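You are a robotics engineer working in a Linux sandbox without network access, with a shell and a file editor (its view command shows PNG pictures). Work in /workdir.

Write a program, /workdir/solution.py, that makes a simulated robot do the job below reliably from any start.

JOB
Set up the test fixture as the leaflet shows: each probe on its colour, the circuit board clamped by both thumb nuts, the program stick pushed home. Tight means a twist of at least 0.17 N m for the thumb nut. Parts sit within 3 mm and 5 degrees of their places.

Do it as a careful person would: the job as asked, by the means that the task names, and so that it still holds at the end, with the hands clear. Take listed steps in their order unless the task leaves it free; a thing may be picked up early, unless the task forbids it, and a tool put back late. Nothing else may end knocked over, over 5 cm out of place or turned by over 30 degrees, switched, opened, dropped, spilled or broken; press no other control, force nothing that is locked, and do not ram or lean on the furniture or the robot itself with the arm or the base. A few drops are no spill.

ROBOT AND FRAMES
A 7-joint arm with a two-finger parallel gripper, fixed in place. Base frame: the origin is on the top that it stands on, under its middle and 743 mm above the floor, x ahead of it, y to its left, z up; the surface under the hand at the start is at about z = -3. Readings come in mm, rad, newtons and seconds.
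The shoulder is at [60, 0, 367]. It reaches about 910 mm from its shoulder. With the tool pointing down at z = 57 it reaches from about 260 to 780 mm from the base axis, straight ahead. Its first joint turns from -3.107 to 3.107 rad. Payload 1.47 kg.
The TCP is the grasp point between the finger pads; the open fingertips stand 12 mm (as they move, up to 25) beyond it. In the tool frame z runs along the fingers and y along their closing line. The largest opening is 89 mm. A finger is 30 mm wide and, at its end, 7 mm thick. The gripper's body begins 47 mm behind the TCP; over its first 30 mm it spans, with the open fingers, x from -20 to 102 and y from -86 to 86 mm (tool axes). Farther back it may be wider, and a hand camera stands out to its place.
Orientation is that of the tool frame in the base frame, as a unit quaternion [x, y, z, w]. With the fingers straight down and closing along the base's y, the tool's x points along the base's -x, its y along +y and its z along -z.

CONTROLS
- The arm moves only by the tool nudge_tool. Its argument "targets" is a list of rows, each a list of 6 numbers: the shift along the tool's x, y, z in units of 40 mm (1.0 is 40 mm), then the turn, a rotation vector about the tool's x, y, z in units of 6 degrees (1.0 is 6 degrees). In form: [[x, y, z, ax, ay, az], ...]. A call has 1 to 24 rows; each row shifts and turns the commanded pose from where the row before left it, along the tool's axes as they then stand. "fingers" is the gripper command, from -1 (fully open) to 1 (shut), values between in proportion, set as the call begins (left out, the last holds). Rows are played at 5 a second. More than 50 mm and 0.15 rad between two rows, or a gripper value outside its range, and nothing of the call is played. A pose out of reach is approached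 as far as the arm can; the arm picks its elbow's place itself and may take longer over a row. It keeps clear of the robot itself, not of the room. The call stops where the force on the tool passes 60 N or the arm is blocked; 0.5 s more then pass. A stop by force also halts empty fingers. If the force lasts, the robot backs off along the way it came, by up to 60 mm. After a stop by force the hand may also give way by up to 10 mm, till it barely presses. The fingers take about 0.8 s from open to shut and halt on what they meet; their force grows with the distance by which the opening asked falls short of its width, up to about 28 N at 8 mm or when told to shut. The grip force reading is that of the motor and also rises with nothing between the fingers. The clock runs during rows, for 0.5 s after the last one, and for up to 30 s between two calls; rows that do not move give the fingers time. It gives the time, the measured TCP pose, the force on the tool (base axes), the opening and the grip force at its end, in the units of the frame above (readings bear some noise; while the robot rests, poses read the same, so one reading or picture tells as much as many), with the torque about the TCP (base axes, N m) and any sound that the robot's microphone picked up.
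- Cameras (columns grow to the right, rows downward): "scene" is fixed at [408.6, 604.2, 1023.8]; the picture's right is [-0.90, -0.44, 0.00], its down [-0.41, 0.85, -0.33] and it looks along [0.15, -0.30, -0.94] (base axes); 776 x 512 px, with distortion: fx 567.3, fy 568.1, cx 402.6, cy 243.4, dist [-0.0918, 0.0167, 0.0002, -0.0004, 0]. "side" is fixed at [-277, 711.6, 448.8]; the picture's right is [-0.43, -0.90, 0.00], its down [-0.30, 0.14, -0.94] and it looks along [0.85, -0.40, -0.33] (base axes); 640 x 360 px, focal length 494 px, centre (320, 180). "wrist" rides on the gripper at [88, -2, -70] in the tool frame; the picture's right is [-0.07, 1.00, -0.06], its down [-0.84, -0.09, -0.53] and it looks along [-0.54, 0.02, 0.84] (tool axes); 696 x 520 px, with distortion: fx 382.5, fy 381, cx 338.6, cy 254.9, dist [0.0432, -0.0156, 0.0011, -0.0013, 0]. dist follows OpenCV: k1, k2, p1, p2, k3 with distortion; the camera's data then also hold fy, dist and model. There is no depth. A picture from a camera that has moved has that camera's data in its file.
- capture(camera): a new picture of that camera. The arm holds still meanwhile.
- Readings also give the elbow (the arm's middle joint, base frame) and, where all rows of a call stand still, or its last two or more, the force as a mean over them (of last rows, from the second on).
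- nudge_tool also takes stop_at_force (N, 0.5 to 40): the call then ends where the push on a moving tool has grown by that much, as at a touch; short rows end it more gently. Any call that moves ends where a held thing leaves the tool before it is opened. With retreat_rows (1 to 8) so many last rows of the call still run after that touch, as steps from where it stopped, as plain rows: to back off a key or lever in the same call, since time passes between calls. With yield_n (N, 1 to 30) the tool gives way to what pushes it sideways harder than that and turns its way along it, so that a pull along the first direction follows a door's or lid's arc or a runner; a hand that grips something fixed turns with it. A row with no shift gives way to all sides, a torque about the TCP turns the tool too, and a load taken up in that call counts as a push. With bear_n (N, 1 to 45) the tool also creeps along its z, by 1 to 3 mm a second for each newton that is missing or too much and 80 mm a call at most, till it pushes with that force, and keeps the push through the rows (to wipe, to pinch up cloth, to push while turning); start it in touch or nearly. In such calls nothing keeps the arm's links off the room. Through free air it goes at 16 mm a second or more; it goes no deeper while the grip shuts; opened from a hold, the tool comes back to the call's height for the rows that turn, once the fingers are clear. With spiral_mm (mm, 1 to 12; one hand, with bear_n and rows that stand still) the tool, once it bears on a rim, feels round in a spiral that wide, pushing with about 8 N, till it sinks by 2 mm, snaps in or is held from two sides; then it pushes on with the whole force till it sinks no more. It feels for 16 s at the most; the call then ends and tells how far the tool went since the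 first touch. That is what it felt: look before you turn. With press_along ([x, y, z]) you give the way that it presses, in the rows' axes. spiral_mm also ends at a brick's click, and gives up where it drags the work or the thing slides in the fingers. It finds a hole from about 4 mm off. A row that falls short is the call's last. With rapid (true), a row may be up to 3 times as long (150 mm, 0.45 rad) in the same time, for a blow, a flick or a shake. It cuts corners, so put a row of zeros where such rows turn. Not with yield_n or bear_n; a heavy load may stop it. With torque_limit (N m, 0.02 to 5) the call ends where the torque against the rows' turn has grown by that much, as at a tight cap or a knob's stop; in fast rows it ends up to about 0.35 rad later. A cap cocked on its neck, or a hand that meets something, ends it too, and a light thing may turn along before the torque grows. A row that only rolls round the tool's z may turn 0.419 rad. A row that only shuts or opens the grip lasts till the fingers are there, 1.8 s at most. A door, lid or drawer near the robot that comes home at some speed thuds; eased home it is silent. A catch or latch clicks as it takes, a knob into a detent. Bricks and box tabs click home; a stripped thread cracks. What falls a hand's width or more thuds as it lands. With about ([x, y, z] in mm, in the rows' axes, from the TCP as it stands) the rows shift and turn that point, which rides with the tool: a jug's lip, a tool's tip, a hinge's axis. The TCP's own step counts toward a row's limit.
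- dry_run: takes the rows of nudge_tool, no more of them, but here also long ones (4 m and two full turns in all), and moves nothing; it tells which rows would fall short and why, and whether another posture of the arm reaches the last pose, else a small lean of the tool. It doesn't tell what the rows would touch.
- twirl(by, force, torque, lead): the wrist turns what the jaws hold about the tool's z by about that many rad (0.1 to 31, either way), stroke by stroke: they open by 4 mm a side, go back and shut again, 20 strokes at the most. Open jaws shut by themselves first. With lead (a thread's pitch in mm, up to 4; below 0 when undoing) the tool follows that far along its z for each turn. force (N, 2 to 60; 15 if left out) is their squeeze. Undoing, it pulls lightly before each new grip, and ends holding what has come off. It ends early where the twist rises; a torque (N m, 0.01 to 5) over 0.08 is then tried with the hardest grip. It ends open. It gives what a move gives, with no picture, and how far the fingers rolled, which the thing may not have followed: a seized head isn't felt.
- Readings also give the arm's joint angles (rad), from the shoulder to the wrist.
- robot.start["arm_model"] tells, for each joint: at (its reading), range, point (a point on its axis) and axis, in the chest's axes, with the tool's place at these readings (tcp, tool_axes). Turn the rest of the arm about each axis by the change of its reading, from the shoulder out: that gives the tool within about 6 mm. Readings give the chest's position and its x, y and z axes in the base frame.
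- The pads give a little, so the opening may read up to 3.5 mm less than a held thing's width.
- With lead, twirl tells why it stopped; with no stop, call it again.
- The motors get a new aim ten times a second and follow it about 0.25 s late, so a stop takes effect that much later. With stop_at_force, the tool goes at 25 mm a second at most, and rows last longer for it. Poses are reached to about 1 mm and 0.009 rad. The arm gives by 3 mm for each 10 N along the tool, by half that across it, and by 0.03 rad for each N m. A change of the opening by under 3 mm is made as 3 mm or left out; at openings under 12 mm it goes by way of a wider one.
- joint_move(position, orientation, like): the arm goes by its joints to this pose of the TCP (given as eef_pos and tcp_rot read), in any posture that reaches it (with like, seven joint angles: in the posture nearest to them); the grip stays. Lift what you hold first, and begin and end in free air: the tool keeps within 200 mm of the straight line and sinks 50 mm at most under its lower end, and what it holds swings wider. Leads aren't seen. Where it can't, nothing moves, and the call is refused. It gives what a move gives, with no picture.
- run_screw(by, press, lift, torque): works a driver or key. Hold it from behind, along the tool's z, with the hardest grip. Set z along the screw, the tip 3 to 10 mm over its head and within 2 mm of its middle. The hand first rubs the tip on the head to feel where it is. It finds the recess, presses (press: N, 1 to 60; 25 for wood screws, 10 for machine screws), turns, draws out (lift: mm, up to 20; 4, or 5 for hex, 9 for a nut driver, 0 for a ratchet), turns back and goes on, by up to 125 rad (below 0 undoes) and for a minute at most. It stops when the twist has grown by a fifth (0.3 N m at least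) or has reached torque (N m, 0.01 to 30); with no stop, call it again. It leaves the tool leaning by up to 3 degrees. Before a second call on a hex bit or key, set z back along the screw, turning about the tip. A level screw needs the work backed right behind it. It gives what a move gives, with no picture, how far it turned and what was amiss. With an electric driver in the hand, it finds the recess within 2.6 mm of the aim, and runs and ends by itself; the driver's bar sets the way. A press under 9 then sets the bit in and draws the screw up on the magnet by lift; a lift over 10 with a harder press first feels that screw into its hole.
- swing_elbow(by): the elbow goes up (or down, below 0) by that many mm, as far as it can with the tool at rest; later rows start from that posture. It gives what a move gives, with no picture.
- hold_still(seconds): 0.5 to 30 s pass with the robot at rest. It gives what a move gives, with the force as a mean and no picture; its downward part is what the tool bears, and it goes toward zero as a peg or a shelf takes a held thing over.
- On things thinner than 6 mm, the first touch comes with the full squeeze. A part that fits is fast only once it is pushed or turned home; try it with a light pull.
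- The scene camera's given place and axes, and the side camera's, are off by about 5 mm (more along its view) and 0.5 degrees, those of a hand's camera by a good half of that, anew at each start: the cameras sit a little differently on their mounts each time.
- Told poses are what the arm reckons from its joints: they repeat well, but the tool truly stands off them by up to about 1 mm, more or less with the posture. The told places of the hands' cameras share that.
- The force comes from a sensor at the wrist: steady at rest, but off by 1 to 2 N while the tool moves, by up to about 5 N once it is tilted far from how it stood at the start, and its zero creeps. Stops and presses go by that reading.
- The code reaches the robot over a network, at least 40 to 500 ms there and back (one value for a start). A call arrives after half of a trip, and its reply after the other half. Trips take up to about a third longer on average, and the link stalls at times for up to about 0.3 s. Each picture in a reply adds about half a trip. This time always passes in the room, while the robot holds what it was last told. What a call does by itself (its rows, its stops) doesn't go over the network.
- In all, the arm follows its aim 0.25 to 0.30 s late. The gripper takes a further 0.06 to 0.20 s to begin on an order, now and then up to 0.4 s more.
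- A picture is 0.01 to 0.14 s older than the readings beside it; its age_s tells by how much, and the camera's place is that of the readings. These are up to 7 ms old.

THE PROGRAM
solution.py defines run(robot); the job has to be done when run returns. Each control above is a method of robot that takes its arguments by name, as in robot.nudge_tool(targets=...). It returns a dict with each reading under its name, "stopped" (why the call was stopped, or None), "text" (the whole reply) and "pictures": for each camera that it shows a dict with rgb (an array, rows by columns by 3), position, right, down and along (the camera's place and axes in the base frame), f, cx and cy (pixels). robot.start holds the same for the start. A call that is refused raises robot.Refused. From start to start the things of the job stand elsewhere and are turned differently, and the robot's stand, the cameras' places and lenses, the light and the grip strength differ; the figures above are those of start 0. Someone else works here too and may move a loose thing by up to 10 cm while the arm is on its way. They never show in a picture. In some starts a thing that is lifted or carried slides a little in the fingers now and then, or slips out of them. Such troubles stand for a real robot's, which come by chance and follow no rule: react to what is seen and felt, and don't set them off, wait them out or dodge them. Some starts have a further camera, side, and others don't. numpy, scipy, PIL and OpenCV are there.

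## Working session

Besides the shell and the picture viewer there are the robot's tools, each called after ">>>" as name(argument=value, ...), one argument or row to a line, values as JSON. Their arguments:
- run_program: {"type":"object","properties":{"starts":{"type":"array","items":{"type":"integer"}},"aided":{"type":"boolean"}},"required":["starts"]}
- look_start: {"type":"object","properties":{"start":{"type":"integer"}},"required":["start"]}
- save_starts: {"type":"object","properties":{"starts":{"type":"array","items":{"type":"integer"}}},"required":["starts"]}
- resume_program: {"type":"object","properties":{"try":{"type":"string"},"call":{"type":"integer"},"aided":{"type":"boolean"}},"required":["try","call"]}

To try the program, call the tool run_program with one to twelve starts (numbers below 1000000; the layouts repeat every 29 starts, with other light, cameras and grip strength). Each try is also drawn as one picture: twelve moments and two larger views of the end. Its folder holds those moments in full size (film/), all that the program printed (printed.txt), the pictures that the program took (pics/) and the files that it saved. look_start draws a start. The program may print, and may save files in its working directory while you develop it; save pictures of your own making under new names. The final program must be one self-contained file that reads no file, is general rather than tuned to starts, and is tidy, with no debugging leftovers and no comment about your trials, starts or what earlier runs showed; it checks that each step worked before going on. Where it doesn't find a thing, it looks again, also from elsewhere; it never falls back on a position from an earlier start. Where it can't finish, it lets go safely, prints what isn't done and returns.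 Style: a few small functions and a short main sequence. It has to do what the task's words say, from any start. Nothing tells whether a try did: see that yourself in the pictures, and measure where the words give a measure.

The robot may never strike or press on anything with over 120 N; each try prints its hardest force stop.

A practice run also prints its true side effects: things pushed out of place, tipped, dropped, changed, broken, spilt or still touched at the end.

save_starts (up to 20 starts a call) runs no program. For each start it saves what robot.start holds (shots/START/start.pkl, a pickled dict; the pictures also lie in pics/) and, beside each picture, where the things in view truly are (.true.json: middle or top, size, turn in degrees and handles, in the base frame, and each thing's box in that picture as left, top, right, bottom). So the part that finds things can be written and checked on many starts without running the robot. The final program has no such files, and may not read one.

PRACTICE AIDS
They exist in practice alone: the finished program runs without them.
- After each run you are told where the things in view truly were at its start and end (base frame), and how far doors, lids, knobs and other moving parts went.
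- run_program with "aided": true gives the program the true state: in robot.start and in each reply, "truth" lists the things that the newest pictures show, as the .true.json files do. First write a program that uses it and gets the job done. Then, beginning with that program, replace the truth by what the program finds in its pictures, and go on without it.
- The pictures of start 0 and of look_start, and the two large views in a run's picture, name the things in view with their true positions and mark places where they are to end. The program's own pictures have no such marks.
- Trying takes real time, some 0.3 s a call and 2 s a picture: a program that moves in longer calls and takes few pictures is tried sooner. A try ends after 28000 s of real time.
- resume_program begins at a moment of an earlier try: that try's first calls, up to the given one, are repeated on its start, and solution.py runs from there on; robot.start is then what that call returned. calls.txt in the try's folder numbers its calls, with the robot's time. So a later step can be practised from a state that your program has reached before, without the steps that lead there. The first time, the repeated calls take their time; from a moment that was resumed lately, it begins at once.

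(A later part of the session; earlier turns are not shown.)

```bash
cd /workdir && cat src/30_vision.py src/40_arm.py
```

```text
# ---------------------------------------------------------------- pictures

def fingertip(width):
    """How far the fingertips stand beyond the TCP at this opening."""
    return np.sqrt(54.7 ** 2 - (width / 2 - 9) ** 2) - 29.7


def finger_solids(width):
    """The stepped fingers in the tool's frame."""
    tip = fingertip(width)
    steps = [(30, 7, 0, 17), (30, 14, 17, 39), (32, 26, 39, 62)]
    return [Solid(rectangle(wide, thick, 0, side * (width + thick) / 2), tip - far, tip - near)
            for wide, thick, near, far in steps for side in (-1, 1)]


def sample(image, pixels):
    flat = pixels.reshape(-1, pixels.shape[-2], 2).astype(np.float32)
    values = cv2.remap(image, flat, None, cv2.INTER_LINEAR, borderMode=cv2.BORDER_REPLICATE)
    return values.reshape(pixels.shape[:-1] + image.shape[2:])


def edge_field(tones, knee):
    """Edge strength from 0 to 1 as a vector at twice the angle of the edge's normal."""
    dx = cv2.Scharr(tones, cv2.CV_32F, 1, 0, scale=1 / 32)
    dy = cv2.Scharr(tones, cv2.CV_32F, 0, 1, scale=1 / 32)
    xx, yy, xy = (dx * dx).sum(2), (dy * dy).sum(2), (dx * dy).sum(2)
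    return np.dstack([xx - yy, 2 * xy]) / (xx + yy + knee * np.sqrt(xx + yy) + 0.1)[..., None]


def doubled(normals):
    x, y = normals[..., 0], normals[..., 1]
    return np.stack([x * x - y * y, 2 * x * y], -1)


class View:
    """An undistorted picture with its camera's pose and, from the wrist, the hand's."""

    def __init__(self, picture, correction=np.eye(4), mount=None, width=0.0):
        self.focus = np.array([picture["f"], picture.get("fy", picture["f"])])
        self.centre = np.array([picture["cx"], picture["cy"]])
        self.size = np.array(picture["rgb"].shape[1::-1])
        lens = np.vstack([np.c_[np.diag(self.focus), self.centre], UP])
        source, _ = cv2.initUndistortRectifyMap(
            lens, np.array(picture.get("dist", [0.0] * 5), float), None, lens,
            tuple(self.size.tolist()), cv2.CV_32FC2)
        self.rgb = cv2.remap(np.ascontiguousarray(picture["rgb"], np.uint8), source, None,
                             cv2.INTER_CUBIC, borderMode=cv2.BORDER_REPLICATE)
        self.framed = np.pad(((source > 3) & (source < self.size - 4)).all(2)[3:-3, 3:-3], 3).astype(np.uint8)
        axes = np.c_[picture["right"], picture["down"], picture["along"]]
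        self.told = twist(np.r_[picture["position"], Rotation.from_matrix(axes).as_rotvec(degrees=True)])
        self.eye = self.told @ correction
        self.tool = None if mount is None else self.told @ inv(mount)
        self.fingers = [] if mount is None else finger_solids(width)

    @cached_property
    def tones(self):
        """The picture with its grain smoothed and its dark tones spread out."""
        return 16 * np.sqrt(cv2.GaussianBlur(self.rgb.astype(np.float32), (0, 0), 0.7) + 4)

    @cached_property
    def field(self):
        return cv2.GaussianBlur(edge_field(self.tones, 5), (0, 0), 0.8)

    @cached_property
    def open_area(self):
        """The pixels that the fingers leave free."""
        mask = self.framed.copy()
        for solid in self.fingers:
            corners = self.project(carry(self.tool, solid.corners))
            cv2.fillConvexPoly(mask, cv2.convexHull(corners.astype(np.int32)), 0)
        return cv2.erode(mask, np.ones((9, 9), np.uint8))

    def project(self, points):
        local = (points - self.eye[:3, 3]) @ self.eye[:3, :3]
        return local[..., :2] / np.maximum(local[..., 2:], 1) * self.focus + self.centre

    def ground(self, pixels, height):
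        """Where the rays through the pixels meet a level plane."""
        rays = np.c_[(pixels - self.centre) / self.focus, np.ones(len(pixels))] @ self.eye[:3, :3].T
        return self.eye[:3, 3] + rays * (height - self.eye[2, 3]) / np.minimum(rays[:, 2:], -0.01)

    def outline(self, shape, place, others=()):
        """The visible edge points of a shape (in its frame) and their normals in the picture."""
        points, tangents = shape.edges(carry(inv(place), self.eye[:3, 3]))
        world = carry(place, points)
        pixels = self.project(world)
        shown = sample(self.framed, pixels) > 0
        for solids, at in [(self.fingers, self.tool)] + [(s.solids, at) for s, at in others]:
            for solid in solids:
                shown &= ~solid.hides(carry(inv(at), world), carry(inv(at), self.eye[:3, 3]), 0.3)
        along = unit(self.project(carry(place, points + 0.1 * tangents)) - pixels)
        return points[shown], along[shown, ::-1] * [1, -1]

    def nearest_edges(self, pixels, normals, reach):
        """The edge that each pixel finds along its normal, and a weight for its strength."""
        steps = np.arange(-reach - 1, reach + 1.01, 0.25)
        profile = sample(self.tones, pixels + steps[:, None, None] * normals)
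        slope, steps = norm(profile[8:] - profile[:-8], axis=2) / 2, steps[4:-4]
        peaks = slope * (slope >= ndimage.maximum_filter1d(slope, 5, axis=0))
        peaks[[0, -1]] = 0
        best = (np.sqrt(peaks) * np.exp(-(steps[:, None] / reach) ** 2)).argmax(0)
        strength = peaks[best, np.arange(len(pixels))]
        return pixels + steps[best, None] * normals, strength ** 2 / (strength ** 2 + 9)


def agreement(views, outlines, places):
    """How well the pictures' edges bear out an outline at each of several poses, up to 1."""
    total, count = np.zeros(len(places)), 0
    for view, (points, normals) in zip(views, outlines):
        if len(points):
            found = sample(view.field, view.project(carry(places, points)))
            total += (found * doubled(normals)).sum((1, 2))
            count += len(points)
    return total / max(count, 25)


def varied(place, steps, axes):
    """A pose shifted and turned about its own origin, along the axes of another frame."""
    frame = shifted(axes, place[:3, 3] - axes[:3, 3])
    return frame @ twist(steps) @ inv(frame) @ place


def search(shape, views, place, spread, axes=np.eye(4), others=(), rounds=4, tries=700):
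    """The best of many random poses round a guess, in narrowing rounds."""
    random = np.random.default_rng(0)
    for level in range(rounds):
        outlines = [view.outline(shape, place, others) for view in views]
        steps = random.normal(size=(tries, 6)) * spread * 0.55 ** level
        steps[0] = 0
        places = varied(place, steps, axes)
        scores = agreement(views, outlines, places)
        place = places[scores.argmax()]
    return place, scores.max()


def refine(shape, views, place_in, spread, others=(), reaches=(4, 3, 2, 2)):
    """The parameters that lay a shape, posed by place_in(parameters, view), on the edges."""
    spread = np.asarray(spread, float)
    scaled = np.zeros(len(spread))

    def misfit(trial):
        return np.concatenate([0.5 * trial] + [
            weights * ((view.project(carry(place_in(trial * spread, view), points)) - found) * normals).sum(1)
            for view, points, normals, found, weights in matches])

    for reach in reaches:
        matches = []
        for view in views:
            place = place_in(scaled * spread, view)
            points, normals = view.outline(shape, place, others)
            if len(points):
                pixels = view.project(carry(place, points))
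                found, weights = view.nearest_edges(pixels, normals, reach)
                weights = weights / (1 + (norm(found - pixels, axis=1) * 3 / reach) ** 2)
                matches.append((view, points, normals, found, 0.6 * np.sqrt(weights)))
        here = misfit(scaled)
        slopes = np.array([misfit(scaled + 0.01 * step) - here for step in np.eye(len(spread))]).T / 0.01
        scaled = scaled - np.linalg.lstsq(slopes, here, rcond=None)[0]
    return scaled * spread


def fit(shape, views, place, spread, axes=np.eye(4), others=()):
    """A pose that is right within a few pixels made exact, and its agreement."""
    step = refine(shape, views, lambda trial, _: varied(place, trial, axes), spread, others)
    place = varied(place, step, axes)
    return place, agreement(views, [view.outline(shape, place, others) for view in views], place[None])[0]


class Chart:
    """A level grid, x to the right and y downward, on which pictures are laid out."""

    def __init__(self, frame, low, high, cell=1.0):
        self.frame, self.low, self.cell = frame, np.array(low, float), cell
        self.cells = np.dstack(np.meshgrid(*(np.arange(a, b, cell) for a, b in zip(low, high))))

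    def index(self, points):
        return (points[..., :2] - self.low) / self.cell

    def layer(self, view, image, height):
        """One view's image as it falls on a plane, and where it is valid."""
        plane = np.dstack([self.cells, np.full(self.cells.shape[:2], height)])
        pixels = view.project(carry(self.frame, plane.reshape(-1, 3))).reshape(self.cells.shape)
        return sample(image, pixels), sample(view.open_area, pixels) > 0

    def edges(self, views, height):
        """The edges that the views agree on at this height."""
        total, count = 0, 0
        for view in views:
            tones, valid = self.layer(view, view.tones, height)
            total, count = total + edge_field(tones, 5) * valid[..., None], count + valid
        return (total / np.maximum(count, 1.3)[..., None]).astype(np.float32)

    def match(self, edges, outlines, headings=(0,)):
        """For each cell, the best agreement of flat outlines centred there, and its heading."""
        points, tangents = (np.vstack(side) for side in zip(*(rim(line, 0) for line in outlines)))
        half = int(norm(points, axis=1).max() / self.cell) + 2
        best, turn = np.full(edges.shape[:2], -1.0), np.zeros(edges.shape[:2])
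        for heading in headings:
            at = np.rint(carry(pose(heading=heading), points) / self.cell).astype(int) + half
            kernel = np.zeros((2 * half + 1, 2 * half + 1, 2), np.float32)
            np.add.at(kernel, (at[:, 1], at[:, 0]), -doubled(carry(pose(heading=heading), tangents)))
            score = sum(cv2.filter2D(edges[..., k], -1, kernel[..., k] / len(points),
                                     borderType=cv2.BORDER_CONSTANT) for k in (0, 1))
            turn[score > best] = heading
            best = np.maximum(best, score)
        return best, turn


# ---------------------------------------------------------------- the arm

SHOULDER = np.array([60.0, 0.0, 367.0])
OPEN = 88.8
ROW_UNITS = np.array([40, 40, 40, 6, 6, 6])


class Setback(Exception):
    """A step did not work out and has to be taken again."""


def azimuth(points):
    return np.degrees(np.arctan2(points[..., 1], points[..., 0] - SHOULDER[0]))


def hand(position, heading, tilt=0.0):
    """A pose of the tool: fingers down, its camera toward `heading`, fingertips leaning that way."""
    return pose(position, heading, tilt, 180)


def polar(tool):
    """Radius, azimuth, height, heading relative to the azimuth, tilt and roll of a tool pose."""
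    at = tool[:3, 3]
    heading, pitch, roll = Rotation.from_matrix(tool[:3, :3] * [1, -1, -1]).as_euler("ZYX", degrees=True)
    return np.array([norm((at - SHOULDER)[:2]), azimuth(at), at[2], wrap(heading - azimuth(at)), -pitch, roll])


def stations(start, end):
    """A few poses round the arm's base from one to another, which keep the wrist off its stops."""
    first, change = polar(start), polar(end) - polar(start)
    count = 1 + int(max(norm(change[[0, 2]]) / 200, abs(change[3]) / 120, abs(change[4]) / 60))
    return [pose(carry(pose([SHOULDER[0], 0, z], around), [radius, 0, 0]), around + heading, tilt, 180 + roll)
            for radius, around, z, heading, tilt, roll in np.linspace(first, first + change, count + 1)[1:]]


def line(start, end, step):
    change = untwist(inv(start) @ end)
    count = 1 + int(max(norm(change[:3]) / step, norm(change[3:]) / 7))
    return list(start @ twist(np.outer(np.arange(1, count + 1) / count, change)))


def strain(tools):
    """A rough cost that rises toward the limits of the arm's reach and joints, infinite beyond."""
    along = tools[..., :3, 2]
    flange = tools[..., :3, 3] - 247 * along
    outward = unit((flange - SHOULDER) * [1, 1, 0])
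    wrist = flange - 76 * unit(outward - (outward * along).sum(-1, keepdims=True) * along)
    span, radius = norm(wrist - SHOULDER, axis=-1), norm((flange - SHOULDER)[..., :2], axis=-1)
    turned = np.abs(wrap(heading_of(tools) - azimuth(flange)))
    cost = (np.maximum(span - 615, 0) / 15) ** 2 + (np.maximum(215 - radius, 0) / 30) ** 2
    cost = cost + (np.maximum(turned - 135, 0) / 20) ** 2 + 4 * np.cross(outward, along)[..., 2] ** 2
    return np.where((span > 655) | (radius < 140), np.inf, cost)


class Chain:
    """The arm's kinematics, with joint angles in radians."""

    def __init__(self, start):
        model = start["arm_model"]
        self.at, self.axes, self.points = (np.array(model[key]) for key in ("at", "axis", "point"))
        self.limits = (np.array(model["range"]) + [0.03, -0.03]).T
        self.chest, self.home = pose(start["chest position"]), pose(model["tcp"])
        self.chest[:3, :3], self.home[:3, :3] = np.transpose(start["chest axes"]), np.transpose(model["tool_axes"])

    def forward(self, joints):
        """The tool's pose and the joints' places, for one posture or a stack of them."""
        turns = (np.asarray(joints) - self.at)[..., None] * self.axes
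        moves = np.tile(np.eye(4), turns.shape[:-1] + (1, 1))
        moves[..., :3, :3] = Rotation.from_rotvec(turns.reshape(-1, 3)).as_matrix().reshape(turns.shape + (3,))
        moves[..., :3, 3] = self.points - (moves[..., :3, :3] @ self.points[..., None])[..., 0]
        total, places = self.chest, []
        for index, point in enumerate(self.points):
            total = total @ moves[..., index, :, :]
            places.append(carry(total, point))
        return total @ self.home, np.stack(places, -2)

    def solve(self, target, near=None):
        """The posture for a pose with the elbow up (or else near a given one), or None."""
        _, around, _, turned, tilt, _ = np.radians(polar(target))
        liked = np.array([around, 0.4, 0, 2.2, 0, 0.5 - tilt, -turned]) if near is None else np.array(near)
        weights = np.array([0.02, 0.02, 1.5, 0.02, 0.7, 0.02, 0.02]) if near is None else np.ones(7)

        def misfit(joints):
            error = inv(target) @ self.forward(joints)[0]
            turn = Rotation.from_matrix(error[..., :3, :3]).as_rotvec()
            return np.concatenate([error[..., :3, 3], 300 * turn, weights * (joints - liked)], -1)

        found = least_squares(misfit, np.clip(liked, *(self.limits + [[0.01], [-0.01]])),
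                              lambda joints: (misfit(joints + 1e-5 * np.eye(7)) - misfit(joints)).T / 1e-5,
                              bounds=self.limits, max_nfev=80, ftol=1e-4)
        return found.x if norm(found.fun[:6]) < 0.5 and abs(found.x[2]) < 1.1 else None


class Arm:
    """Moves the tool to poses in the base frame and takes its pictures."""

    def __init__(self, robot):
        self.robot, self.chain = robot, Chain(robot.start)
        self.read(robot.start)
        self.aim = self.tool
        self.correction = np.eye(4)
        self.mounts = [inv(self.tool) @ View(robot.start["pictures"]["wrist"]).told]
        self.mount = self.mounts[0]

    def read(self, reply):
        self.reply = reply
        self.tool = twist(np.r_[reply["eef_pos"], Rotation.from_quat(reply["tcp_rot"]).as_rotvec(degrees=True)])
        self.joints, self.width = np.array(reply["joint angles"]), reply["width"]
        self.force = np.array(reply.get("mean force", reply["wrist_force"]))
        return reply["stopped"]

    @property
    def camera(self):
        """The wrist camera's true pose in the tool's frame."""
        return self.mount @ self.correction

    def look(self):
        self.read(self.robot.hold_still(seconds=0.5))
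        picture = self.robot.capture(camera="wrist")["pictures"]["wrist"]
        view = View(picture, self.correction, self.mount, self.width)
        if len(self.mounts) < 20:
            self.mounts.append(inv(self.tool) @ view.told)
            self.mount = self.mount @ twist(np.median([untwist(inv(self.mount) @ m) for m in self.mounts], 0))
        return view

    def rows(self, path):
        return [(untwist(inv(a) @ b) / ROW_UNITS).round(6).tolist() for a, b in zip([self.aim] + path, path)]

    def follow(self, path, **options):
        """Plays a path and keeps track of the commanded pose; returns why it stopped, if it did."""
        for first in range(0, len(path), 24):
            piece = path[first:first + 24]
            stopped = self.read(self.robot.nudge_tool(targets=self.rows(piece), **options))
            error = untwist(inv(piece[-1]) @ self.tool)
            if stopped or "bear_n" in options or norm(error) > 3.5:
                self.aim = self.tool
                return stopped or "fell short"
            self.aim = piece[-1] @ twist(0.25 * error)
        return None

    def go(self, target, step=30.0, **options):
        return self.follow(line(self.aim, target, step), **options)

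    def rise(self, height, step=20.0, **options):
        return self.go(shifted(self.aim, height * UP), step, **options)

    def open_to(self, width):
        command = float(np.clip(1 - 2 * width / OPEN, -1, 1))
        self.read(self.robot.nudge_tool(targets=[[0.0] * 6], fingers=command))

    def reaches(self, target):
        return "fall short" not in self.robot.dry_run(targets=self.rows(line(self.aim, target, 40)[:24]))["text"]

    def swing(self, target, joints):
        """Goes by the joints to a pose in free air; returns why it stopped, if it did."""
        try:
            stopped = self.read(self.robot.joint_move(
                position=target[:3, 3].tolist(), like=joints.tolist(),
                orientation=Rotation.from_matrix(target[:3, :3]).as_quat().tolist()))
        except self.robot.Refused as refusal:
            return str(refusal)
        self.aim = target if norm(untwist(inv(target) @ self.tool)) < 2.5 and not stopped else self.tool
        return stopped
```

```bash
cd /workdir && cat src/50_bench.py dev/hook.py dev/env.py dev/exp4.py tmp/tab.py
```

```text
# ---------------------------------------------------------------- finding the bench

def hsv(rgb):
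    smooth = cv2.GaussianBlur(rgb.astype(np.float32), (0, 0), 1.0)
    return cv2.split(cv2.cvtColor(smooth, cv2.COLOR_RGB2HSV))


def mat_centre(view):
    """The middle of the largest strongly green patch that a fixed camera sees, or None."""
    hue, saturation, value = hsv(view.rgb * (100 / np.median(view.rgb, axis=(0, 1))))
    labels, count = ndimage.label((abs(hue - 160) < 30) & (saturation > 0.35) & (value > 25))
    if not count:
        return None
    pixels = np.argwhere(labels == 1 + np.bincount(labels.ravel())[1:].argmax())[:, ::-1]
    middle = cv2.minAreaRect(view.ground(pixels, 0)[:, :2].astype(np.float32))[0]
    return np.r_[middle, 0] if len(pixels) > 2000 and 250 < norm(middle) < 800 else None


def spot_fixture(view):
    """The fixture's rough pose in a picture from high above, and its agreement."""
    middle = view.ground(view.centre[None], 30)[0]
    chart = Chart(pose(middle), (-380, -380), (380, 380), 2.0)
    outlines = [FIXTURE.solids[0].outline, rectangle(100, 12, -25, -56.7)] + [circle(8.85, *at) for at in RINGS]
    score, turn = chart.match(chart.edges([view], 0), outlines, range(0, 360, 3))
    cell = np.unravel_index(score.argmax(), score.shape)
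    guesses = [pose(middle + [*chart.cells[cell], 0], turn[cell] + half) for half in (0, 180)]
    found = [search(FIXTURE, [view], guess, [2, 2, 5, 0, 0, 1.5])[0] for guess in guesses]
    return max((fit(FIXTURE, [view], at, [3, 3, 8, 0.1, 0.1, 2]) for at in found), key=lambda pair: pair[1])


def aimed(arm, target, heading, tilt, distance):
    """The tool pose from which the target shows a little above the picture's middle."""
    return shifted(hand(target, heading, tilt),
                   -carry(hand((0, 0, 0), heading, tilt) @ arm.camera, distance * unit(np.array([0, -0.12, 1]))))


def find_fixture(arm):
    """Looks down from high over the mat, or else from places round it, until the fixture shows."""
    arm.rise(max(430 - arm.tool[2, 3], 0), 40)
    centre = mat_centre(View(arm.robot.capture(camera="scene")["pictures"]["scene"]))
    around = azimuth(arm.tool[:3, 3] if centre is None else centre)
    for turn, radius in [(0, 400), (-20, 400), (20, 400), (0, 520), (-45, 400), (45, 400), (-70, 400), (70, 400)]:
        above = hand(carry(pose(SHOULDER, around + turn), [radius, 0, 25]), around + turn, 25)
        arm.swing(above, arm.chain.solve(above))
        place, score = spot_fixture(arm.look())
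        if score > 0.3:
            return place
    raise Setback("the fixture was not found")


def calibrate(arm, fixture):
    """Finds how the wrist camera truly sits by viewing the fixture from many sides."""
    outward = azimuth(fixture[:3, 3])
    front = np.sign(wrap(heading_of(fixture) - 90 - outward))
    target = carry(fixture, [0, -20, 0])
    views = []
    for turn, tilt, distance in [(0, 25, 290), (-30, 15, 240), (0, -8, 240), (45, 25, 220),
                                 (90, -8, 240), (135, 5, 230), (100, 25, 220)]:
        tool = aimed(arm, target, outward + front * turn, tilt, distance)
        print(arm.swing(tool, arm.chain.solve(tool)), arm.joints, arm.joints-arm.chain.solve(tool), untwist(inv(tool)@arm.tool))
        views.append(arm.look())
    singles = [fit(FIXTURE, [view], search(FIXTURE, [view], fixture, [3, 3, 3, 0, 0, 0.7])[0],
                   [3, 3, 3, 0.5, 0.5, 1]) for view in views]
    spread = np.array([5, 5, 5, 0.05, 0.05, 2, 3, 3, 4, 0.4, 0.4, 0.4])

    def place_in(trial, view):
        return view.told @ inv(twist(trial[6:])) @ inv(view.told) @ fixture @ twist(trial[:6])

    def misfit(trial):
        return np.concatenate([trial / spread] + [
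            (view.project(carry(place_in(trial, view), FIXTURE.points[::9]))
             - view.project(carry(single, FIXTURE.points[::9]))).ravel()
            for view, (single, _) in zip(views, singles)])

    rough = least_squares(misfit, np.zeros(12), loss="soft_l1").x
    exact = rough + refine(FIXTURE, views, lambda trial, view: place_in(rough + trial, view), spread)
    arm.correction = twist(exact[6:])
    return fixture @ twist(exact[:6])



# ---- development hooks
import pickle as _pk, time as _tm
np.set_printoptions(precision=2,suppress=True,linewidth=200)
_LOG=[]
_vi=View.__init__
def _vinit(self,picture,correction=np.eye(4),mount=None,width=0.0):
    _vi(self,picture,correction,mount,width); self.n=len(_LOG)
    import sys; f=sys._getframe(1); names=[]
    while f and len(names)<4: names.append(f.f_code.co_name); f=f.f_back
    _LOG.append(dict(pic=picture,correction=correction,mount=mount,width=width,tag='<'.join(n for n in names[1:] if n[0] not in '<_')))
View.__init__=_vinit
_run=run
def run(robot):
    t=_tm.time(); c=_tm.process_time()
    try: _run(robot)
    finally:
        _pk.dump(_LOG,open('shots.pkl','wb')); print('real',round(_tm.time()-t),'cpu',round(_tm.process_time()-c))
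import glob,pickle,sys,time
for f in sorted(glob.glob('/workdir/src/*.py')): exec(compile(open(f).read(),f,'exec'))
np.set_printoptions(precision=2,suppress=True,linewidth=200)
def load(run,last=True):
    run=glob.glob(f'/workdir/runs/{run}')[0]
    L=pickle.load(open(run+'/shots.pkl','rb'))
    class Lazy:
        def __len__(s): return len(L)
        def __getitem__(s,i):
            if isinstance(i,slice): return [s[k] for k in range(len(L))[i]]
            d=L[i]; W=[x for x in L if x['mount'] is not None][-1]
            v=View(d['pic'],W['correction'] if d['mount'] is not None else np.eye(4),W['mount'] if d['mount'] is not None else None,d['width']); v.tag=d['tag']; v.n=i; v.log=d; return v
    z=Lazy(); z.L=L; z.dir=run; return z
def draw(view,items,k=1,box=None,gamma=1):
    im=view.rgb
    x0,y0=0,0
    if box is not None:
        c=view.project(items[0][1][:3,3]) if np.isscalar(box) else None
        x0,y0,x1,y1=(int(np.clip(c[0]-box,0,696-2*box)),int(np.clip(c[1]-box,0,520-2*box)),0,0) if c is not None else box
        if c is not None: x1,y1=x0+2*box,y0+2*box
        im=im[y0:y1,x0:x1]
    im=cv2.resize((255*(im/255)**gamma).astype(np.uint8),None,fx=k,fy=k,interpolation=cv2.INTER_CUBIC)
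    for sh,T in items:
        p,n=view.outline(sh,T)
        if len(p):
            for q in (view.project(carry(T,p))-[x0,y0]+.5)*k-.5: cv2.circle(im,(int(round(q[0])),int(round(q[1]))),1 if k>1.5 else 0,(255,0,255),-1)
    return im
def tile(ims,w=1400,out='/workdir/tmp/a.png',labels=None):
    ims=[np.ascontiguousarray(i) for i in ims]
    if labels:
        for i,l in zip(ims,labels): cv2.putText(i,str(l),(3,13),0,.42,(0,0,0),3); cv2.putText(i,str(l),(3,13),0,.42,(255,255,0))
    c=min(len(ims),max(1,w//ims[0].shape[1]))
    while len(ims)%c: ims.append(0*ims[0])
    cv2.imwrite(out,np.vstack([np.hstack(ims[i:i+c]) for i in range(0,len(ims),c)])[...,::-1])
def run(robot):
    arm=Arm(robot)
    f0=find_fixture(arm); F=calibrate(arm,f0)
    print(untwist(inv(f0)@F),untwist(arm.correction),untwist(F))
    side=np.sign(carry(inv(F),SHOULDER)[0])
    for x,y in [(-90,30),(-270,20),(-270,-140),(-90,-140),(90,-140),(270,-140),(270,20),(90,30)]:
        X=carry(F,[x*side,y,MAT]); C=[]
        for turn in (0,-30,30,-60,60):
            for tilt in range(-5,50,5):
                for d in (280,):
                  for back in (0,40,80,120):
                    T=aimed(arm,X-back*unit((X-SHOULDER)*[1,1,0]),azimuth(X)+turn,tilt,d); e=(T@arm.camera)[:3,3]
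                    C.append((strain(T)+(norm((e-X)[:2])/60)**2+abs(turn)/60+back/100,len(C),T,turn,tilt,back))
        c=next(c for c in sorted(C) if arm.chain.solve(c[2]) is not None); r=[arm.swing(t,arm.chain.solve(t)) for t in stations(arm.tool,c[2])]; arm.look()
        if any(r) or abs(arm.joints[2])>.6: print(x,y,c[3:],r,arm.reply['joint angles'])
    for k in range(3):
        T=hand([480+k*17,100,150],0,0); arm.swing(T,arm.chain.solve(T)); e=arm.tool[:3,3]-T[:3,3]; E=[]
        for i in range(6):
            arm.read(robot.nudge_tool(targets=[[.0825,.0825,.0825,0,0,0]])); E.append(arm.tool[:3,3]-carry(T,np.ones(3)*3.3*(i+1)))
        print('after swing',e,np.mean(E,0),np.std(E,0))
    _pk.dump((F,robot.capture(camera='scene').get('truth')),open('F.pkl','wb'))
import json,glob,pickle,collections
def things(s):
    out={}
    for f in glob.glob(f'shots/{s}/pics/*.true.json'):
        for t in json.load(open(f))['things']:
            out[(t['name'],tuple(t['centre']))]=t
    return list(out.values())
if __name__=='__main__':
  for s in range(40):
    d=pickle.load(open(f'shots/{s}/start.pkl','rb'))
    T=things(s)
    st=[t for t in T if t['name']=='program stick']
    print(s,d['eef_pos'],d['tcp_rot'],list(d['pictures'])[2:],len(T),[(t['centre'],t['size'],t['yaw'],t['tilt'],t['foot_top_z']) for t in st], [(t['name'],t['tilt']) for t in T if t['tilt'] and t['name']!='program stick'])
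```

```bash
cd /workdir && python tmp/tab.py | cut -c1-260; cat shots/3/pics/*scene*.true.json | head -60; ls shots/3/pics; cat dev/exp3.py; cat dev/base0.py
```

```text
0 [453.3, 97.2, 308.1] [-0.001, 1.0, 0.0, 0.001] ['side'] 16 [([234.0, 267.0, 15.0], [20.0, 12.0, 43.0], 164.0, 90, [9.0, 21.0])] []
1 [307.6, 319.4, 328.0] [0.0, 1.0, 0.0, 0.0] ['side'] 16 [([290.0, 300.0, 9.0], [20.0, 12.0, 43.0], 22.0, 90, [3.0, 15.0])] []
2 [476.5, -241.0, 253.5] [-0.001, 1.0, 0.0, 0.0] ['side'] 16 [([299.0, 106.0, 12.0], [20.0, 12.0, 43.0], 172.0, 90, [6.0, 18.0])] []
3 [221.8, 312.5, 358.8] [-0.001, 1.0, 0.0, 0.0] ['side'] 16 [([238.0, 240.0, 15.0], [20.0, 12.0, 43.0], -136.0, 90, [9.0, 21.0])] []
4 [259.4, 414.5, 260.9] [0.0, 1.0, 0.0, 0.0] ['side'] 16 [([295.0, 311.0, 10.0], [20.0, 12.0, 43.0], -24.0, 90, [4.0, 16.0])] [('yellow probe', 6), ('blue probe', 5)]
5 [462.6, -1.0, 302.1] [0.0, 1.0, 0.0, 0.0] ['side'] 16 [([258.0, 173.0, 15.0], [20.0, 12.0, 43.0], 112.0, 90, [9.0, 21.0])] [('spacer sleeve', 180)]
6 [467.8, 257.8, 281.9] [0.001, 1.0, 0.0, 0.0] ['side'] 16 [([311.0, 151.0, 14.0], [20.0, 12.0, 43.0], -175.0, 90, [8.0, 20.0])] []
7 [391.3, -17.5, 352.8] [0.001, 1.0, 0.001, 0.0] ['side'] 16 [([302.0, 237.0, 16.0], [20.0, 12.0, 43.0], -151.0, 90, [10.0, 22.0])] [('yellow probe', 7), ('yellow probe', 5)]
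8 [466.0, -258.4, 290.7] [0.0, 1.0, 0.0, 0.0] ['side'] 16 [([270.0, 230.0, 10.0], [20.0, 12.0, 43.0], 60.0, 90, [4.0, 16.0])] []
9 [334.2, 132.6, 284.4] [-0.001, 1.0, -0.001, -0.001] ['side'] 16 [([730.0, 143.0, 17.0], [20.0, 12.0, 43.0], -60.0, 90, [11.0, 23.0])] [('yellow probe', 6), ('spacer sleeve', 90)]
10 [454.7, -87.8, 298.0] [-0.001, 1.0, 0.0, 0.0] ['side'] 16 [([298.0, 184.0, 13.0], [20.0, 12.0, 43.0], 133.0, 90, [7.0, 19.0])] [('spacer sleeve', 180)]
11 [405.9, 346.9, 349.4] [0.0, 1.0, 0.0, 0.0] ['side'] 16 [([390.0, 13.0, 15.0], [20.0, 12.0, 43.0], 22.0, 90, [9.0, 21.0])] []
12 [444.3, 295.9, 346.3] [0.0, 1.0, 0.0, 0.0] ['side'] 16 [([271.0, 224.0, 13.0], [20.0, 12.0, 43.0], -96.0, 90, [7.0, 19.0])] [('blue probe', 2)]
13 [453.9, -91.6, 292.3] [-0.001, 1.0, 0.0, 0.0] ['side'] 16 [([247.0, 271.0, 17.0], [20.0, 12.0, 43.0], -138.0, 90, [11.0, 23.0])] []
14 [457.9, -71.8, 269.0] [-0.002, 1.0, 0.0, 0.001] ['side'] 16 [([297.0, 155.0, 8.0], [20.0, 12.0, 43.0], -70.0, 90, [2.0, 14.0])] [('yellow probe', 5)]
15 [441.1, 174.5, 327.4] [0.0, 1.0, 0.0, 0.0] ['side'] 16 [([310.0, 222.0, 14.0], [20.0, 12.0, 43.0], 14.0, 90, [8.0, 20.0])] []
16 [433.9, 156.0, 287.5] [0.0, 1.0, 0.0, 0.0] ['side'] 16 [([330.0, 163.0, 11.0], [20.0, 12.0, 43.0], 68.0, 90, [5.0, 17.0])] [('blue probe', 6)]
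17 [310.6, 388.6, 316.0] [0.001, 1.0, 0.0, 0.0] ['side'] 16 [([360.0, 174.0, 13.0], [20.0, 12.0, 43.0], 46.0, 90, [7.0, 19.0])] []
18 [448.5, 114.7, 305.1] [0.0, 1.0, 0.0, 0.0] ['side'] 16 [([304.0, 199.0, 15.0], [20.0, 12.0, 43.0], 121.0, 90, [9.0, 21.0])] []
19 [279.9, 288.1, 283.3] [0.0, 1.0, 0.0, 0.0] ['side'] 16 [([243.0, 198.0, 16.0], [20.0, 12.0, 43.0], -128.0, 90, [10.0, 22.0])] []
20 [455.2, -84.4, 322.3] [0.0, 1.0, 0.0, 0.0] ['side'] 16 [([295.0, 103.0, 14.0], [20.0, 12.0, 43.0], 70.0, 90, [8.0, 20.0])] []
21 [462.1, 29.8, 278.3] [0.0, 1.0, 0.0, 0.001] ['side'] 16 [([433.0, -142.0, 10.0], [20.0, 12.0, 43.0], 14.0, 90, [4.0, 16.0])] [('spacer sleeve', 90)]
22 [138.3, 427.0, 358.2] [0.001, 1.0, 0.0, 0.0] ['side'] 16 [([241.0, 302.0, 36.0], [20.0, 12.0, 43.0], -174.0, 0, [15.0, 58.0])] [('blue probe', 4), ('spacer sleeve', 90)]
23 [463.5, 5.8, 306.5] [0.0, 1.0, 0.0, 0.001] ['side'] 16 [([338.0, 164.0, 16.0], [20.0, 12.0, 43.0], -42.0, 90, [10.0, 22.0])] [('blue probe', 4)]
24 [7.3, -502.8, 279.1] [0.0, 1.0, 0.0, -0.001] ['side'] 16 [([447.0, -472.0, 13.0], [20.0, 12.0, 43.0], -127.0, 90, [7.0, 19.0])] [('locating pin', 6)]
25 [440.0, -144.1, 289.4] [-0.002, 1.0, 0.0, 0.0] ['side'] 16 [([284.0, 195.0, 8.0], [20.0, 12.0, 43.0], 138.0, 90, [2.0, 14.0])] []
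26 [454.9, 280.0, 287.4] [0.001, 1.0, 0.0, 0.001] ['side'] 16 [([312.0, 297.0, 13.0], [20.0, 12.0, 43.0], 126.0, 90, [7.0, 19.0])] [('blue probe', 6), ('spacer sleeve', 90)]
27 [525.1, -99.7, 257.7] [-0.001, 1.0, 0.0, 0.001] ['side'] 16 [([228.0, 205.0, 14.0], [20.0, 12.0, 43.0], -148.0, 90, [8.0, 20.0])] []
28 [272.4, 329.1, 324.0] [0.0, 1.0, 0.0, 0.0] ['side'] 16 [([301.0, 108.0, 16.0], [20.0, 12.0, 43.0], -7.0, 90, [10.0, 22.0])] []
29 [378.3, 306.7, 315.3] [0.0, 1.0, 0.0, 0.0] ['side'] 16 [([246.0, 168.0, 15.0], [20.0, 12.0, 43.0], 164.0, 90, [9.0, 21.0])] []
30 [210.0, 327.4, 249.8] [-0.002, 1.0, 0.0, 0.001] ['side'] 16 [([290.0, 300.0, 9.0], [20.0, 12.0, 43.0], 22.0, 90, [3.0, 15.0])] []
31 [419.7, 330.4, 339.6] [0.0, 1.0, 0.0, 0.0] ['side'] 16 [([299.0, 106.0, 12.0], [20.0, 12.0, 43.0], 172.0, 90, [6.0, 18.0])] []
32 [393.0, 137.8, 258.7] [0.0, 1.0, 0.0, 0.0] ['side'] 16 [([238.0, 240.0, 15.0], [20.0, 12.0, 43.0], -136.0, 90, [9.0, 21.0])] []
33 [407.9, -115.5, 331.5] [0.001, 1.0, -0.001, 0.001] ['side'] 16 [([295.0, 311.0, 10.0], [20.0, 12.0, 43.0], -24.0, 90, [4.0, 16.0])] [('yellow probe', 6), ('blue probe', 6)]
34 [115.7, 420.9, 279.1] [0.0, 1.0, 0.0, 0.0] ['side'] 16 [([258.0, 173.0, 15.0], [20.0, 12.0, 43.0], 112.0, 90, [9.0, 21.0])] [('spacer sleeve', 180)]
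35 [269.9, 371.9, 278.8] [0.001, 1.0, 0.0, 0.0] ['side'] 16 [([311.0, 151.0, 14.0], [20.0, 12.0, 43.0], -175.0, 90, [8.0, 20.0])] []
36 [442.8, 298.5, 283.4] [0.001, 1.0, 0.0, 0.0] ['side'] 16 [([302.0, 237.0, 16.0], [20.0, 12.0, 43.0], -151.0, 90, [10.0, 22.0])] [('yellow probe', 5)]
37 [533.5, 23.5, 248.4] [-0.001, 1.0, 0.0, 0.0] ['side'] 16 [([270.0, 230.0, 10.0], [20.0, 12.0, 43.0], 60.0, 90, [4.0, 16.0])] []
38 [470.6, 253.3, 278.7] [-0.001, 1.0, 0.0, 0.001] ['side'] 16 [([730.0, 143.0, 17.0], [20.0, 12.0, 43.0], -60.0, 90, [11.0, 23.0])] [('locating pin', 5)]
39 [398.6, 342.3, 296.7] [0.001, 1.0, -0.001, 0.0] ['side'] 16 [([298.0, 184.0, 13.0], [20.0, 12.0, 43.0], 133.0, 90, [7.0, 19.0])] [('locating pin', 6), ('spacer sleeve', 180)]
{"time_s": 0.0, "things": [{"name": "red probe", "centre": [743.0, 297.0, 27.0], "size": [12.0, 12.0, 31.0], "yaw": -14.0, "tilt": 0, "foot_top_z": [11.0, 42.0], "box": [262, 308, 270, 318]}, {"name": "yellow probe", "centre": [697.0, 297.0, 27.0], "size": [12.0, 12.0, 31.0], "yaw": -7.0, "tilt": 0, "foot_top_z": [11.0, 42.0], "box": [290, 313, 298, 322]}, {"name": "blue probe", "centre": [697.0, 247.0, 27.0], "size": [12.0, 12.0, 31.0], "yaw": -91.0, "tilt": 0, "foot_top_z": [11.0, 42.0], "box": [296, 284, 305, 293]}, {"name": "blue probe", "centre": [789.0, 297.0, 27.0], "size": [12.0, 12.0, 31.0], "yaw": 55.0, "tilt": 0, "foot_top_z": [11.0, 42.0], "box": [234, 305, 243, 314]}, {"name": "red probe", "centre": [789.0, 247.0, 27.0], "size": [12.0, 12.0, 31.0], "yaw": -150.0, "tilt": 0, "foot_top_z": [11.0, 42.0], "box": [241, 276, 250, 285]}, {"name": "yellow probe", "centre": [743.0, 247.0, 27.0], "size": [12.0, 12.0, 31.0], "yaw": 9.0, "tilt": 0, "foot_top_z": [11.0, 42.0], "box": [269, 280, 277, 289]}, {"name": "locating pin", "centre":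 [651.0, 297.0, 31.0], "size": [12.0, 12.0, 39.0], "yaw": -57.0, "tilt": 0, "foot_top_z": [11.0, 50.0], "box": [318, 317, 326, 327]}, {"name": "locating pin", "centre": [651.0, 247.0, 31.0], "size": [12.0, 12.0, 39.0], "yaw": 132.0, "tilt": 0, "foot_top_z": [11.0, 50.0], "box": [324, 287, 332, 298]}, {"name": "spacer sleeve", "centre": [511.0, 298.0, 16.0], "size": [18.0, 18.0, 14.0], "yaw": -135.0, "tilt": 0, "foot_top_z": [9.0, 23.0], "box": [403, 330, 415, 344]}, {"name": "spacer sleeve", "centre": [344.0, 237.0, 16.0], "size": [18.0, 18.0, 14.0], "yaw": 92.0, "tilt": 0, "foot_top_z": [9.0, 23.0], "box": [510, 309, 523, 322]}, {"name": "carrier plate", "centre": [716.0, 109.0, 24.0], "size": [162.0, 56.0, 5.0], "yaw": -11.0, "tilt": 0, "foot_top_z": [21.0, 26.0], "box": [257, 187, 356, 242]}, {"name": "circuit board", "centre": [262.0, 104.0, 28.0], "size": [112.0, 52.0, 13.0], "yaw": -153.0, "tilt": 0, "foot_top_z": [21.0, 34.0], "box": [535, 225, 607, 270]}, {"name": "clamp bridge", "centre": [259.0, 183.0, 22.0], "size": [162.0, 24.0, 26.0], "yaw": 4.0, "tilt": 0, "foot_top_z": [9.0, 35.0], "box": [522, 278, 622, 302]}, {"name": "thumb nut", "centre": [433.0, 322.0, 17.0], "size": [26.0, 26.0, 15.0], "yaw": 60.0, "tilt": 0, "foot_top_z": [9.0, 24.0], "box": [447, 349, 464, 367]}, {"name": "thumb nut", "centre": [367.0, 294.0, 17.0], "size": [26.0, 26.0, 15.0], "yaw": 146.0, "tilt": 0, "foot_top_z": [9.0, 24.0], "box": [490, 338, 508, 356]}, {"name": "program stick", "centre": [238.0, 240.0, 15.0], "size": [20.0, 12.0, 43.0], "yaw": -136.0, "tilt": 90, "foot_top_z": [9.0, 21.0], "box": [569, 314, 594, 341]}]}000_scene.json
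000_scene.png
000_scene.true.json
000_side.json
000_side.png
000_side.true.json
000_wrist.json
000_wrist.png
000_wrist.true.json
def RZ(y): return Rot.from_euler('z',y,degrees=True).as_matrix()
def trav(a,p,h,t,**k):
    z=max(a.p[2],p[2],150)
    a.go(np.r_[a.p[:2],z]); h0,t0=a.ht; p0=a.p.copy(); n=int(abs(h-h0)//100)+1
    for i in range(1,n+1): a.go(p0+(np.r_[p[:2],z]-p0)*i/n,frame(h0+(h-h0)*i/n,t0+(t-t0)*i/n),**k)
    a.ht=(h,t); a.go(p,frame(h,t))
def pick(a,P,h,t,w,clear):
    R=frame(h,t); g=offs(t,w,clear); P=np.array(P,float)
    trav(a,P-R@g+UP*35,h,t,fingers=fing(w+12)); fine(a,P-R@g,R)
    print('grip',brief(zero(a,fingers=1))); g=a.R.T@(P-a.p); g[1]=0
    a.go(a.p+UP*15,step=5); return g
def put(a,P,g,h,t,entry,w,end=0,f=10,release=True):
    R=frame(h,t); trav(a,P-R@g+UP*(entry+10),h,t); fine(a,P-R@g+UP*(entry+2),R); a.snap('over')
    q=a.quiet; o=a.take(a.r.nudge_tool(targets=a.rows(a.p-UP*(entry+8-end),a.R,max(2,(entry+8)/22)),stop_at_force=f)); e=a.p+a.R@g-P; print('down',e,brief(o)[:150])
    if e[2]>end+3:
        o=zero(a,10,bear_n=f,spiral_mm=3,press_along=[float(x) for x in a.R.T@-UP]); print('spiral',a.p+a.R@g-P,brief(o))
    a.snap('in')
    if release:
        print(brief(zero(a,fingers=fing(w+7)))); a.go(a.p+UP*60,step=15)
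def true(a,name,near):
    T=[t for t in a.r.capture(camera='scene')['truth'] if t['name']==name]
    return min(T,key=lambda t:np.hypot(t['centre'][0]-near[0],t['centre'][1]-near[1]))
def run(robot):
    a=Arm(robot); a.quiet=True
    a.go(a.p+[0,0,60])
    o=a.take(robot.joint_move(position=[450,200,350],orientation=[float(x) for x in Rot.from_matrix(frame(20,20)).as_quat()],like=[0.4,0,0,2.2,0,0.9,0])); a.ht=(20,20)
    for P,Q in [((650.74,247.4,23.2),(-48,-19,0)),((650.9,297.35,23.2),(46,9,0))]:
        print('PIN'); g=pick(a,P,20,0,12,2); put(a,FW(*Q),g,0,0,12,12)
    for P,Q in [((511,298),68),((344,237),-68)]:
        print('SLEEVE'); trav(a,np.r_[P,100],20,0); c=true(a,'spacer sleeve',P)['centre']
        g=pick(a,(c[0],c[1],9.2),110,0,18,3); put(a,FW(Q,0,0),g,0,0,57,18)
    print('PLATE'); g=pick(a,np.array([716,109,21.3])+RZ(-10.5)@[-.32,.62,0],169.58,0,56,-2); put(a,FO,g,-0.11,0,57,56,14)
    print('BOARD'); g=pick(a,np.array([262,104,21.1])+RZ(-153)@[-.45,1.22,0],27.1,0,52,-2); put(a,FO,g,-0.11,0,27,52,21)
    print('BRIDGE'); g=pick(a,np.array([259,183,9.1])+RZ(4)@[.74,.22,0],4.54,0,24,14); put(a,FO,g,-0.11,0,41,24,20.6)
    for P,Q in [((367,294.85),68),((433,322),-68)]:
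        print('NUT'); g=pick(a,(P[0],P[1],9.2),20,0,26,3); put(a,FW(Q,0,0),g,90,0,57,26,56,8,False)
        for k in range(4):
            o=a.take(robot.twirl(by=31,lead=1.25,torque=0.22,force=15)); print('twirl',a.p+a.R@g-FW(Q,0,0),o['clock'],o['joint angles'],brief(o),true(a,'thumb nut',a.p))
            if o['stopped']: break
        a.snap('tw'); a.go(a.p+UP*50); a.ht=(np.degrees(np.arctan2(a.R[1,0],a.R[0,0])),0)
    trav(a,FO+[0,40,130],90,-10); a.snap('end')
    a.save()
import numpy as np, pickle, time
from scipy.spatial.transform import Rotation as Rot
np.set_printoptions(precision=2,suppress=True,linewidth=200)
def unit(v):
    v=np.asarray(v,float); return v/np.linalg.norm(v)
def frame(yaw,tilt=0.0):
    return Rot.from_euler('ZY',[yaw,-tilt],degrees=True).as_matrix()@np.diag([1.,-1,-1])
class Arm:
    def __init__(s,robot):
        s.r=robot; s.take(robot.start); s.shots=[]; s.quiet=False
    def take(s,o):
        s.o=o; s.p=np.array(o['eef_pos'],float); s.R=Rot.from_quat(o['tcp_rot']).as_matrix(); return o
    def rows(s,p,R,step=45,ang=0.14):
        rv=Rot.from_matrix(s.R.T@R).as_rotvec(); d=np.asarray(p,float)-s.p
        n=max(1,int(np.ceil(max(np.linalg.norm(d)/step,np.linalg.norm(rv)/ang))))
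        return [[float(x) for x in list((s.R@Rot.from_rotvec(rv*i/n).as_matrix()).T@d/n/40)+list(np.degrees(rv/n)/6)] for i in range(n)]
    def go(s,p,R=None,step=45,**k):
        R=s.R if R is None else R
        for _ in range(3):
            rows=s.rows(p,R,step)
            o=s.take(s.r.nudge_tool(targets=rows[:24],**k))
            if len(rows)<=24 or o['stopped']: break
        if not s.quiet or np.linalg.norm(s.p-p)>3: print('go',np.round(p,1),'err',np.round(s.p-p,1),np.round(np.degrees(Rot.from_matrix(s.R@R.T).as_rotvec()),2),o['stopped'],o['joint angles'],o['wrist_force'],o['width'],o['clock'])
        return o
    def snap(s,tag,cam='wrist'):
        o=s.r.capture(camera=cam); s.shots.append(dict(tag=tag,cam=cam,pic=o['pictures'][cam],p=s.p,R=s.R,w=s.o['width'],truth=o.get('truth')))
        return o
    def save(s): pickle.dump(s.shots,open('shots.pkl','wb'))
    def view(s,target,yaw,tilt,dist,tag='',**k):
        R=frame(yaw,tilt); c=np.asarray(target,float)-dist*R@unit([-.5,.02,.86])
        s.go(c-R@np.array([88,-2,-70.]),R,**k); s.take(s.r.hold_still(seconds=0.5)); s.snap(tag)
def tip(w): return 25-54.7+np.sqrt(54.7**2-(w/2-9)**2)
def fing(w): return float(1-2*w/88.8)
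UP=np.array([0,0,1.])
FO=np.array([484.5,124.64,33.28]); FR=Rot.from_euler('z',179.89,degrees=True).as_matrix()
def FW(*p): return FO+FR@np.array(p,float)
def offs(tilt,w,clear,ahead=None):
    """part origin in tool frame: lowest finger corner is `clear` above the origin"""
    R=frame(0,tilt); s=np.sign(tilt)
    corner=R@np.array([-15*s,0,tip(w)])
    if ahead is None: ahead=0 if tilt==0 else s*min(15,1.8/np.tan(np.radians(abs(tilt)))+.5)
    return R.T@(corner+[ahead,0,-clear])
def brief(o):
    skip=('clock','eef_pos','tcp_rot','joint a','elbow','joints allow','chest')
    return ' | '.join(l for l in o['text'].split('\n') if not l.startswith(skip))
def zero(a,n=1,**k): return a.take(a.r.nudge_tool(targets=[[0]*6]*n,**k))
def fine(a,p,R):
    a.go(p,R)
    for i in range(5):
        if np.linalg.norm(a.p-p)<0.6: break
        a.go(a.p+(p-a.p)*0.6,a.R)
```

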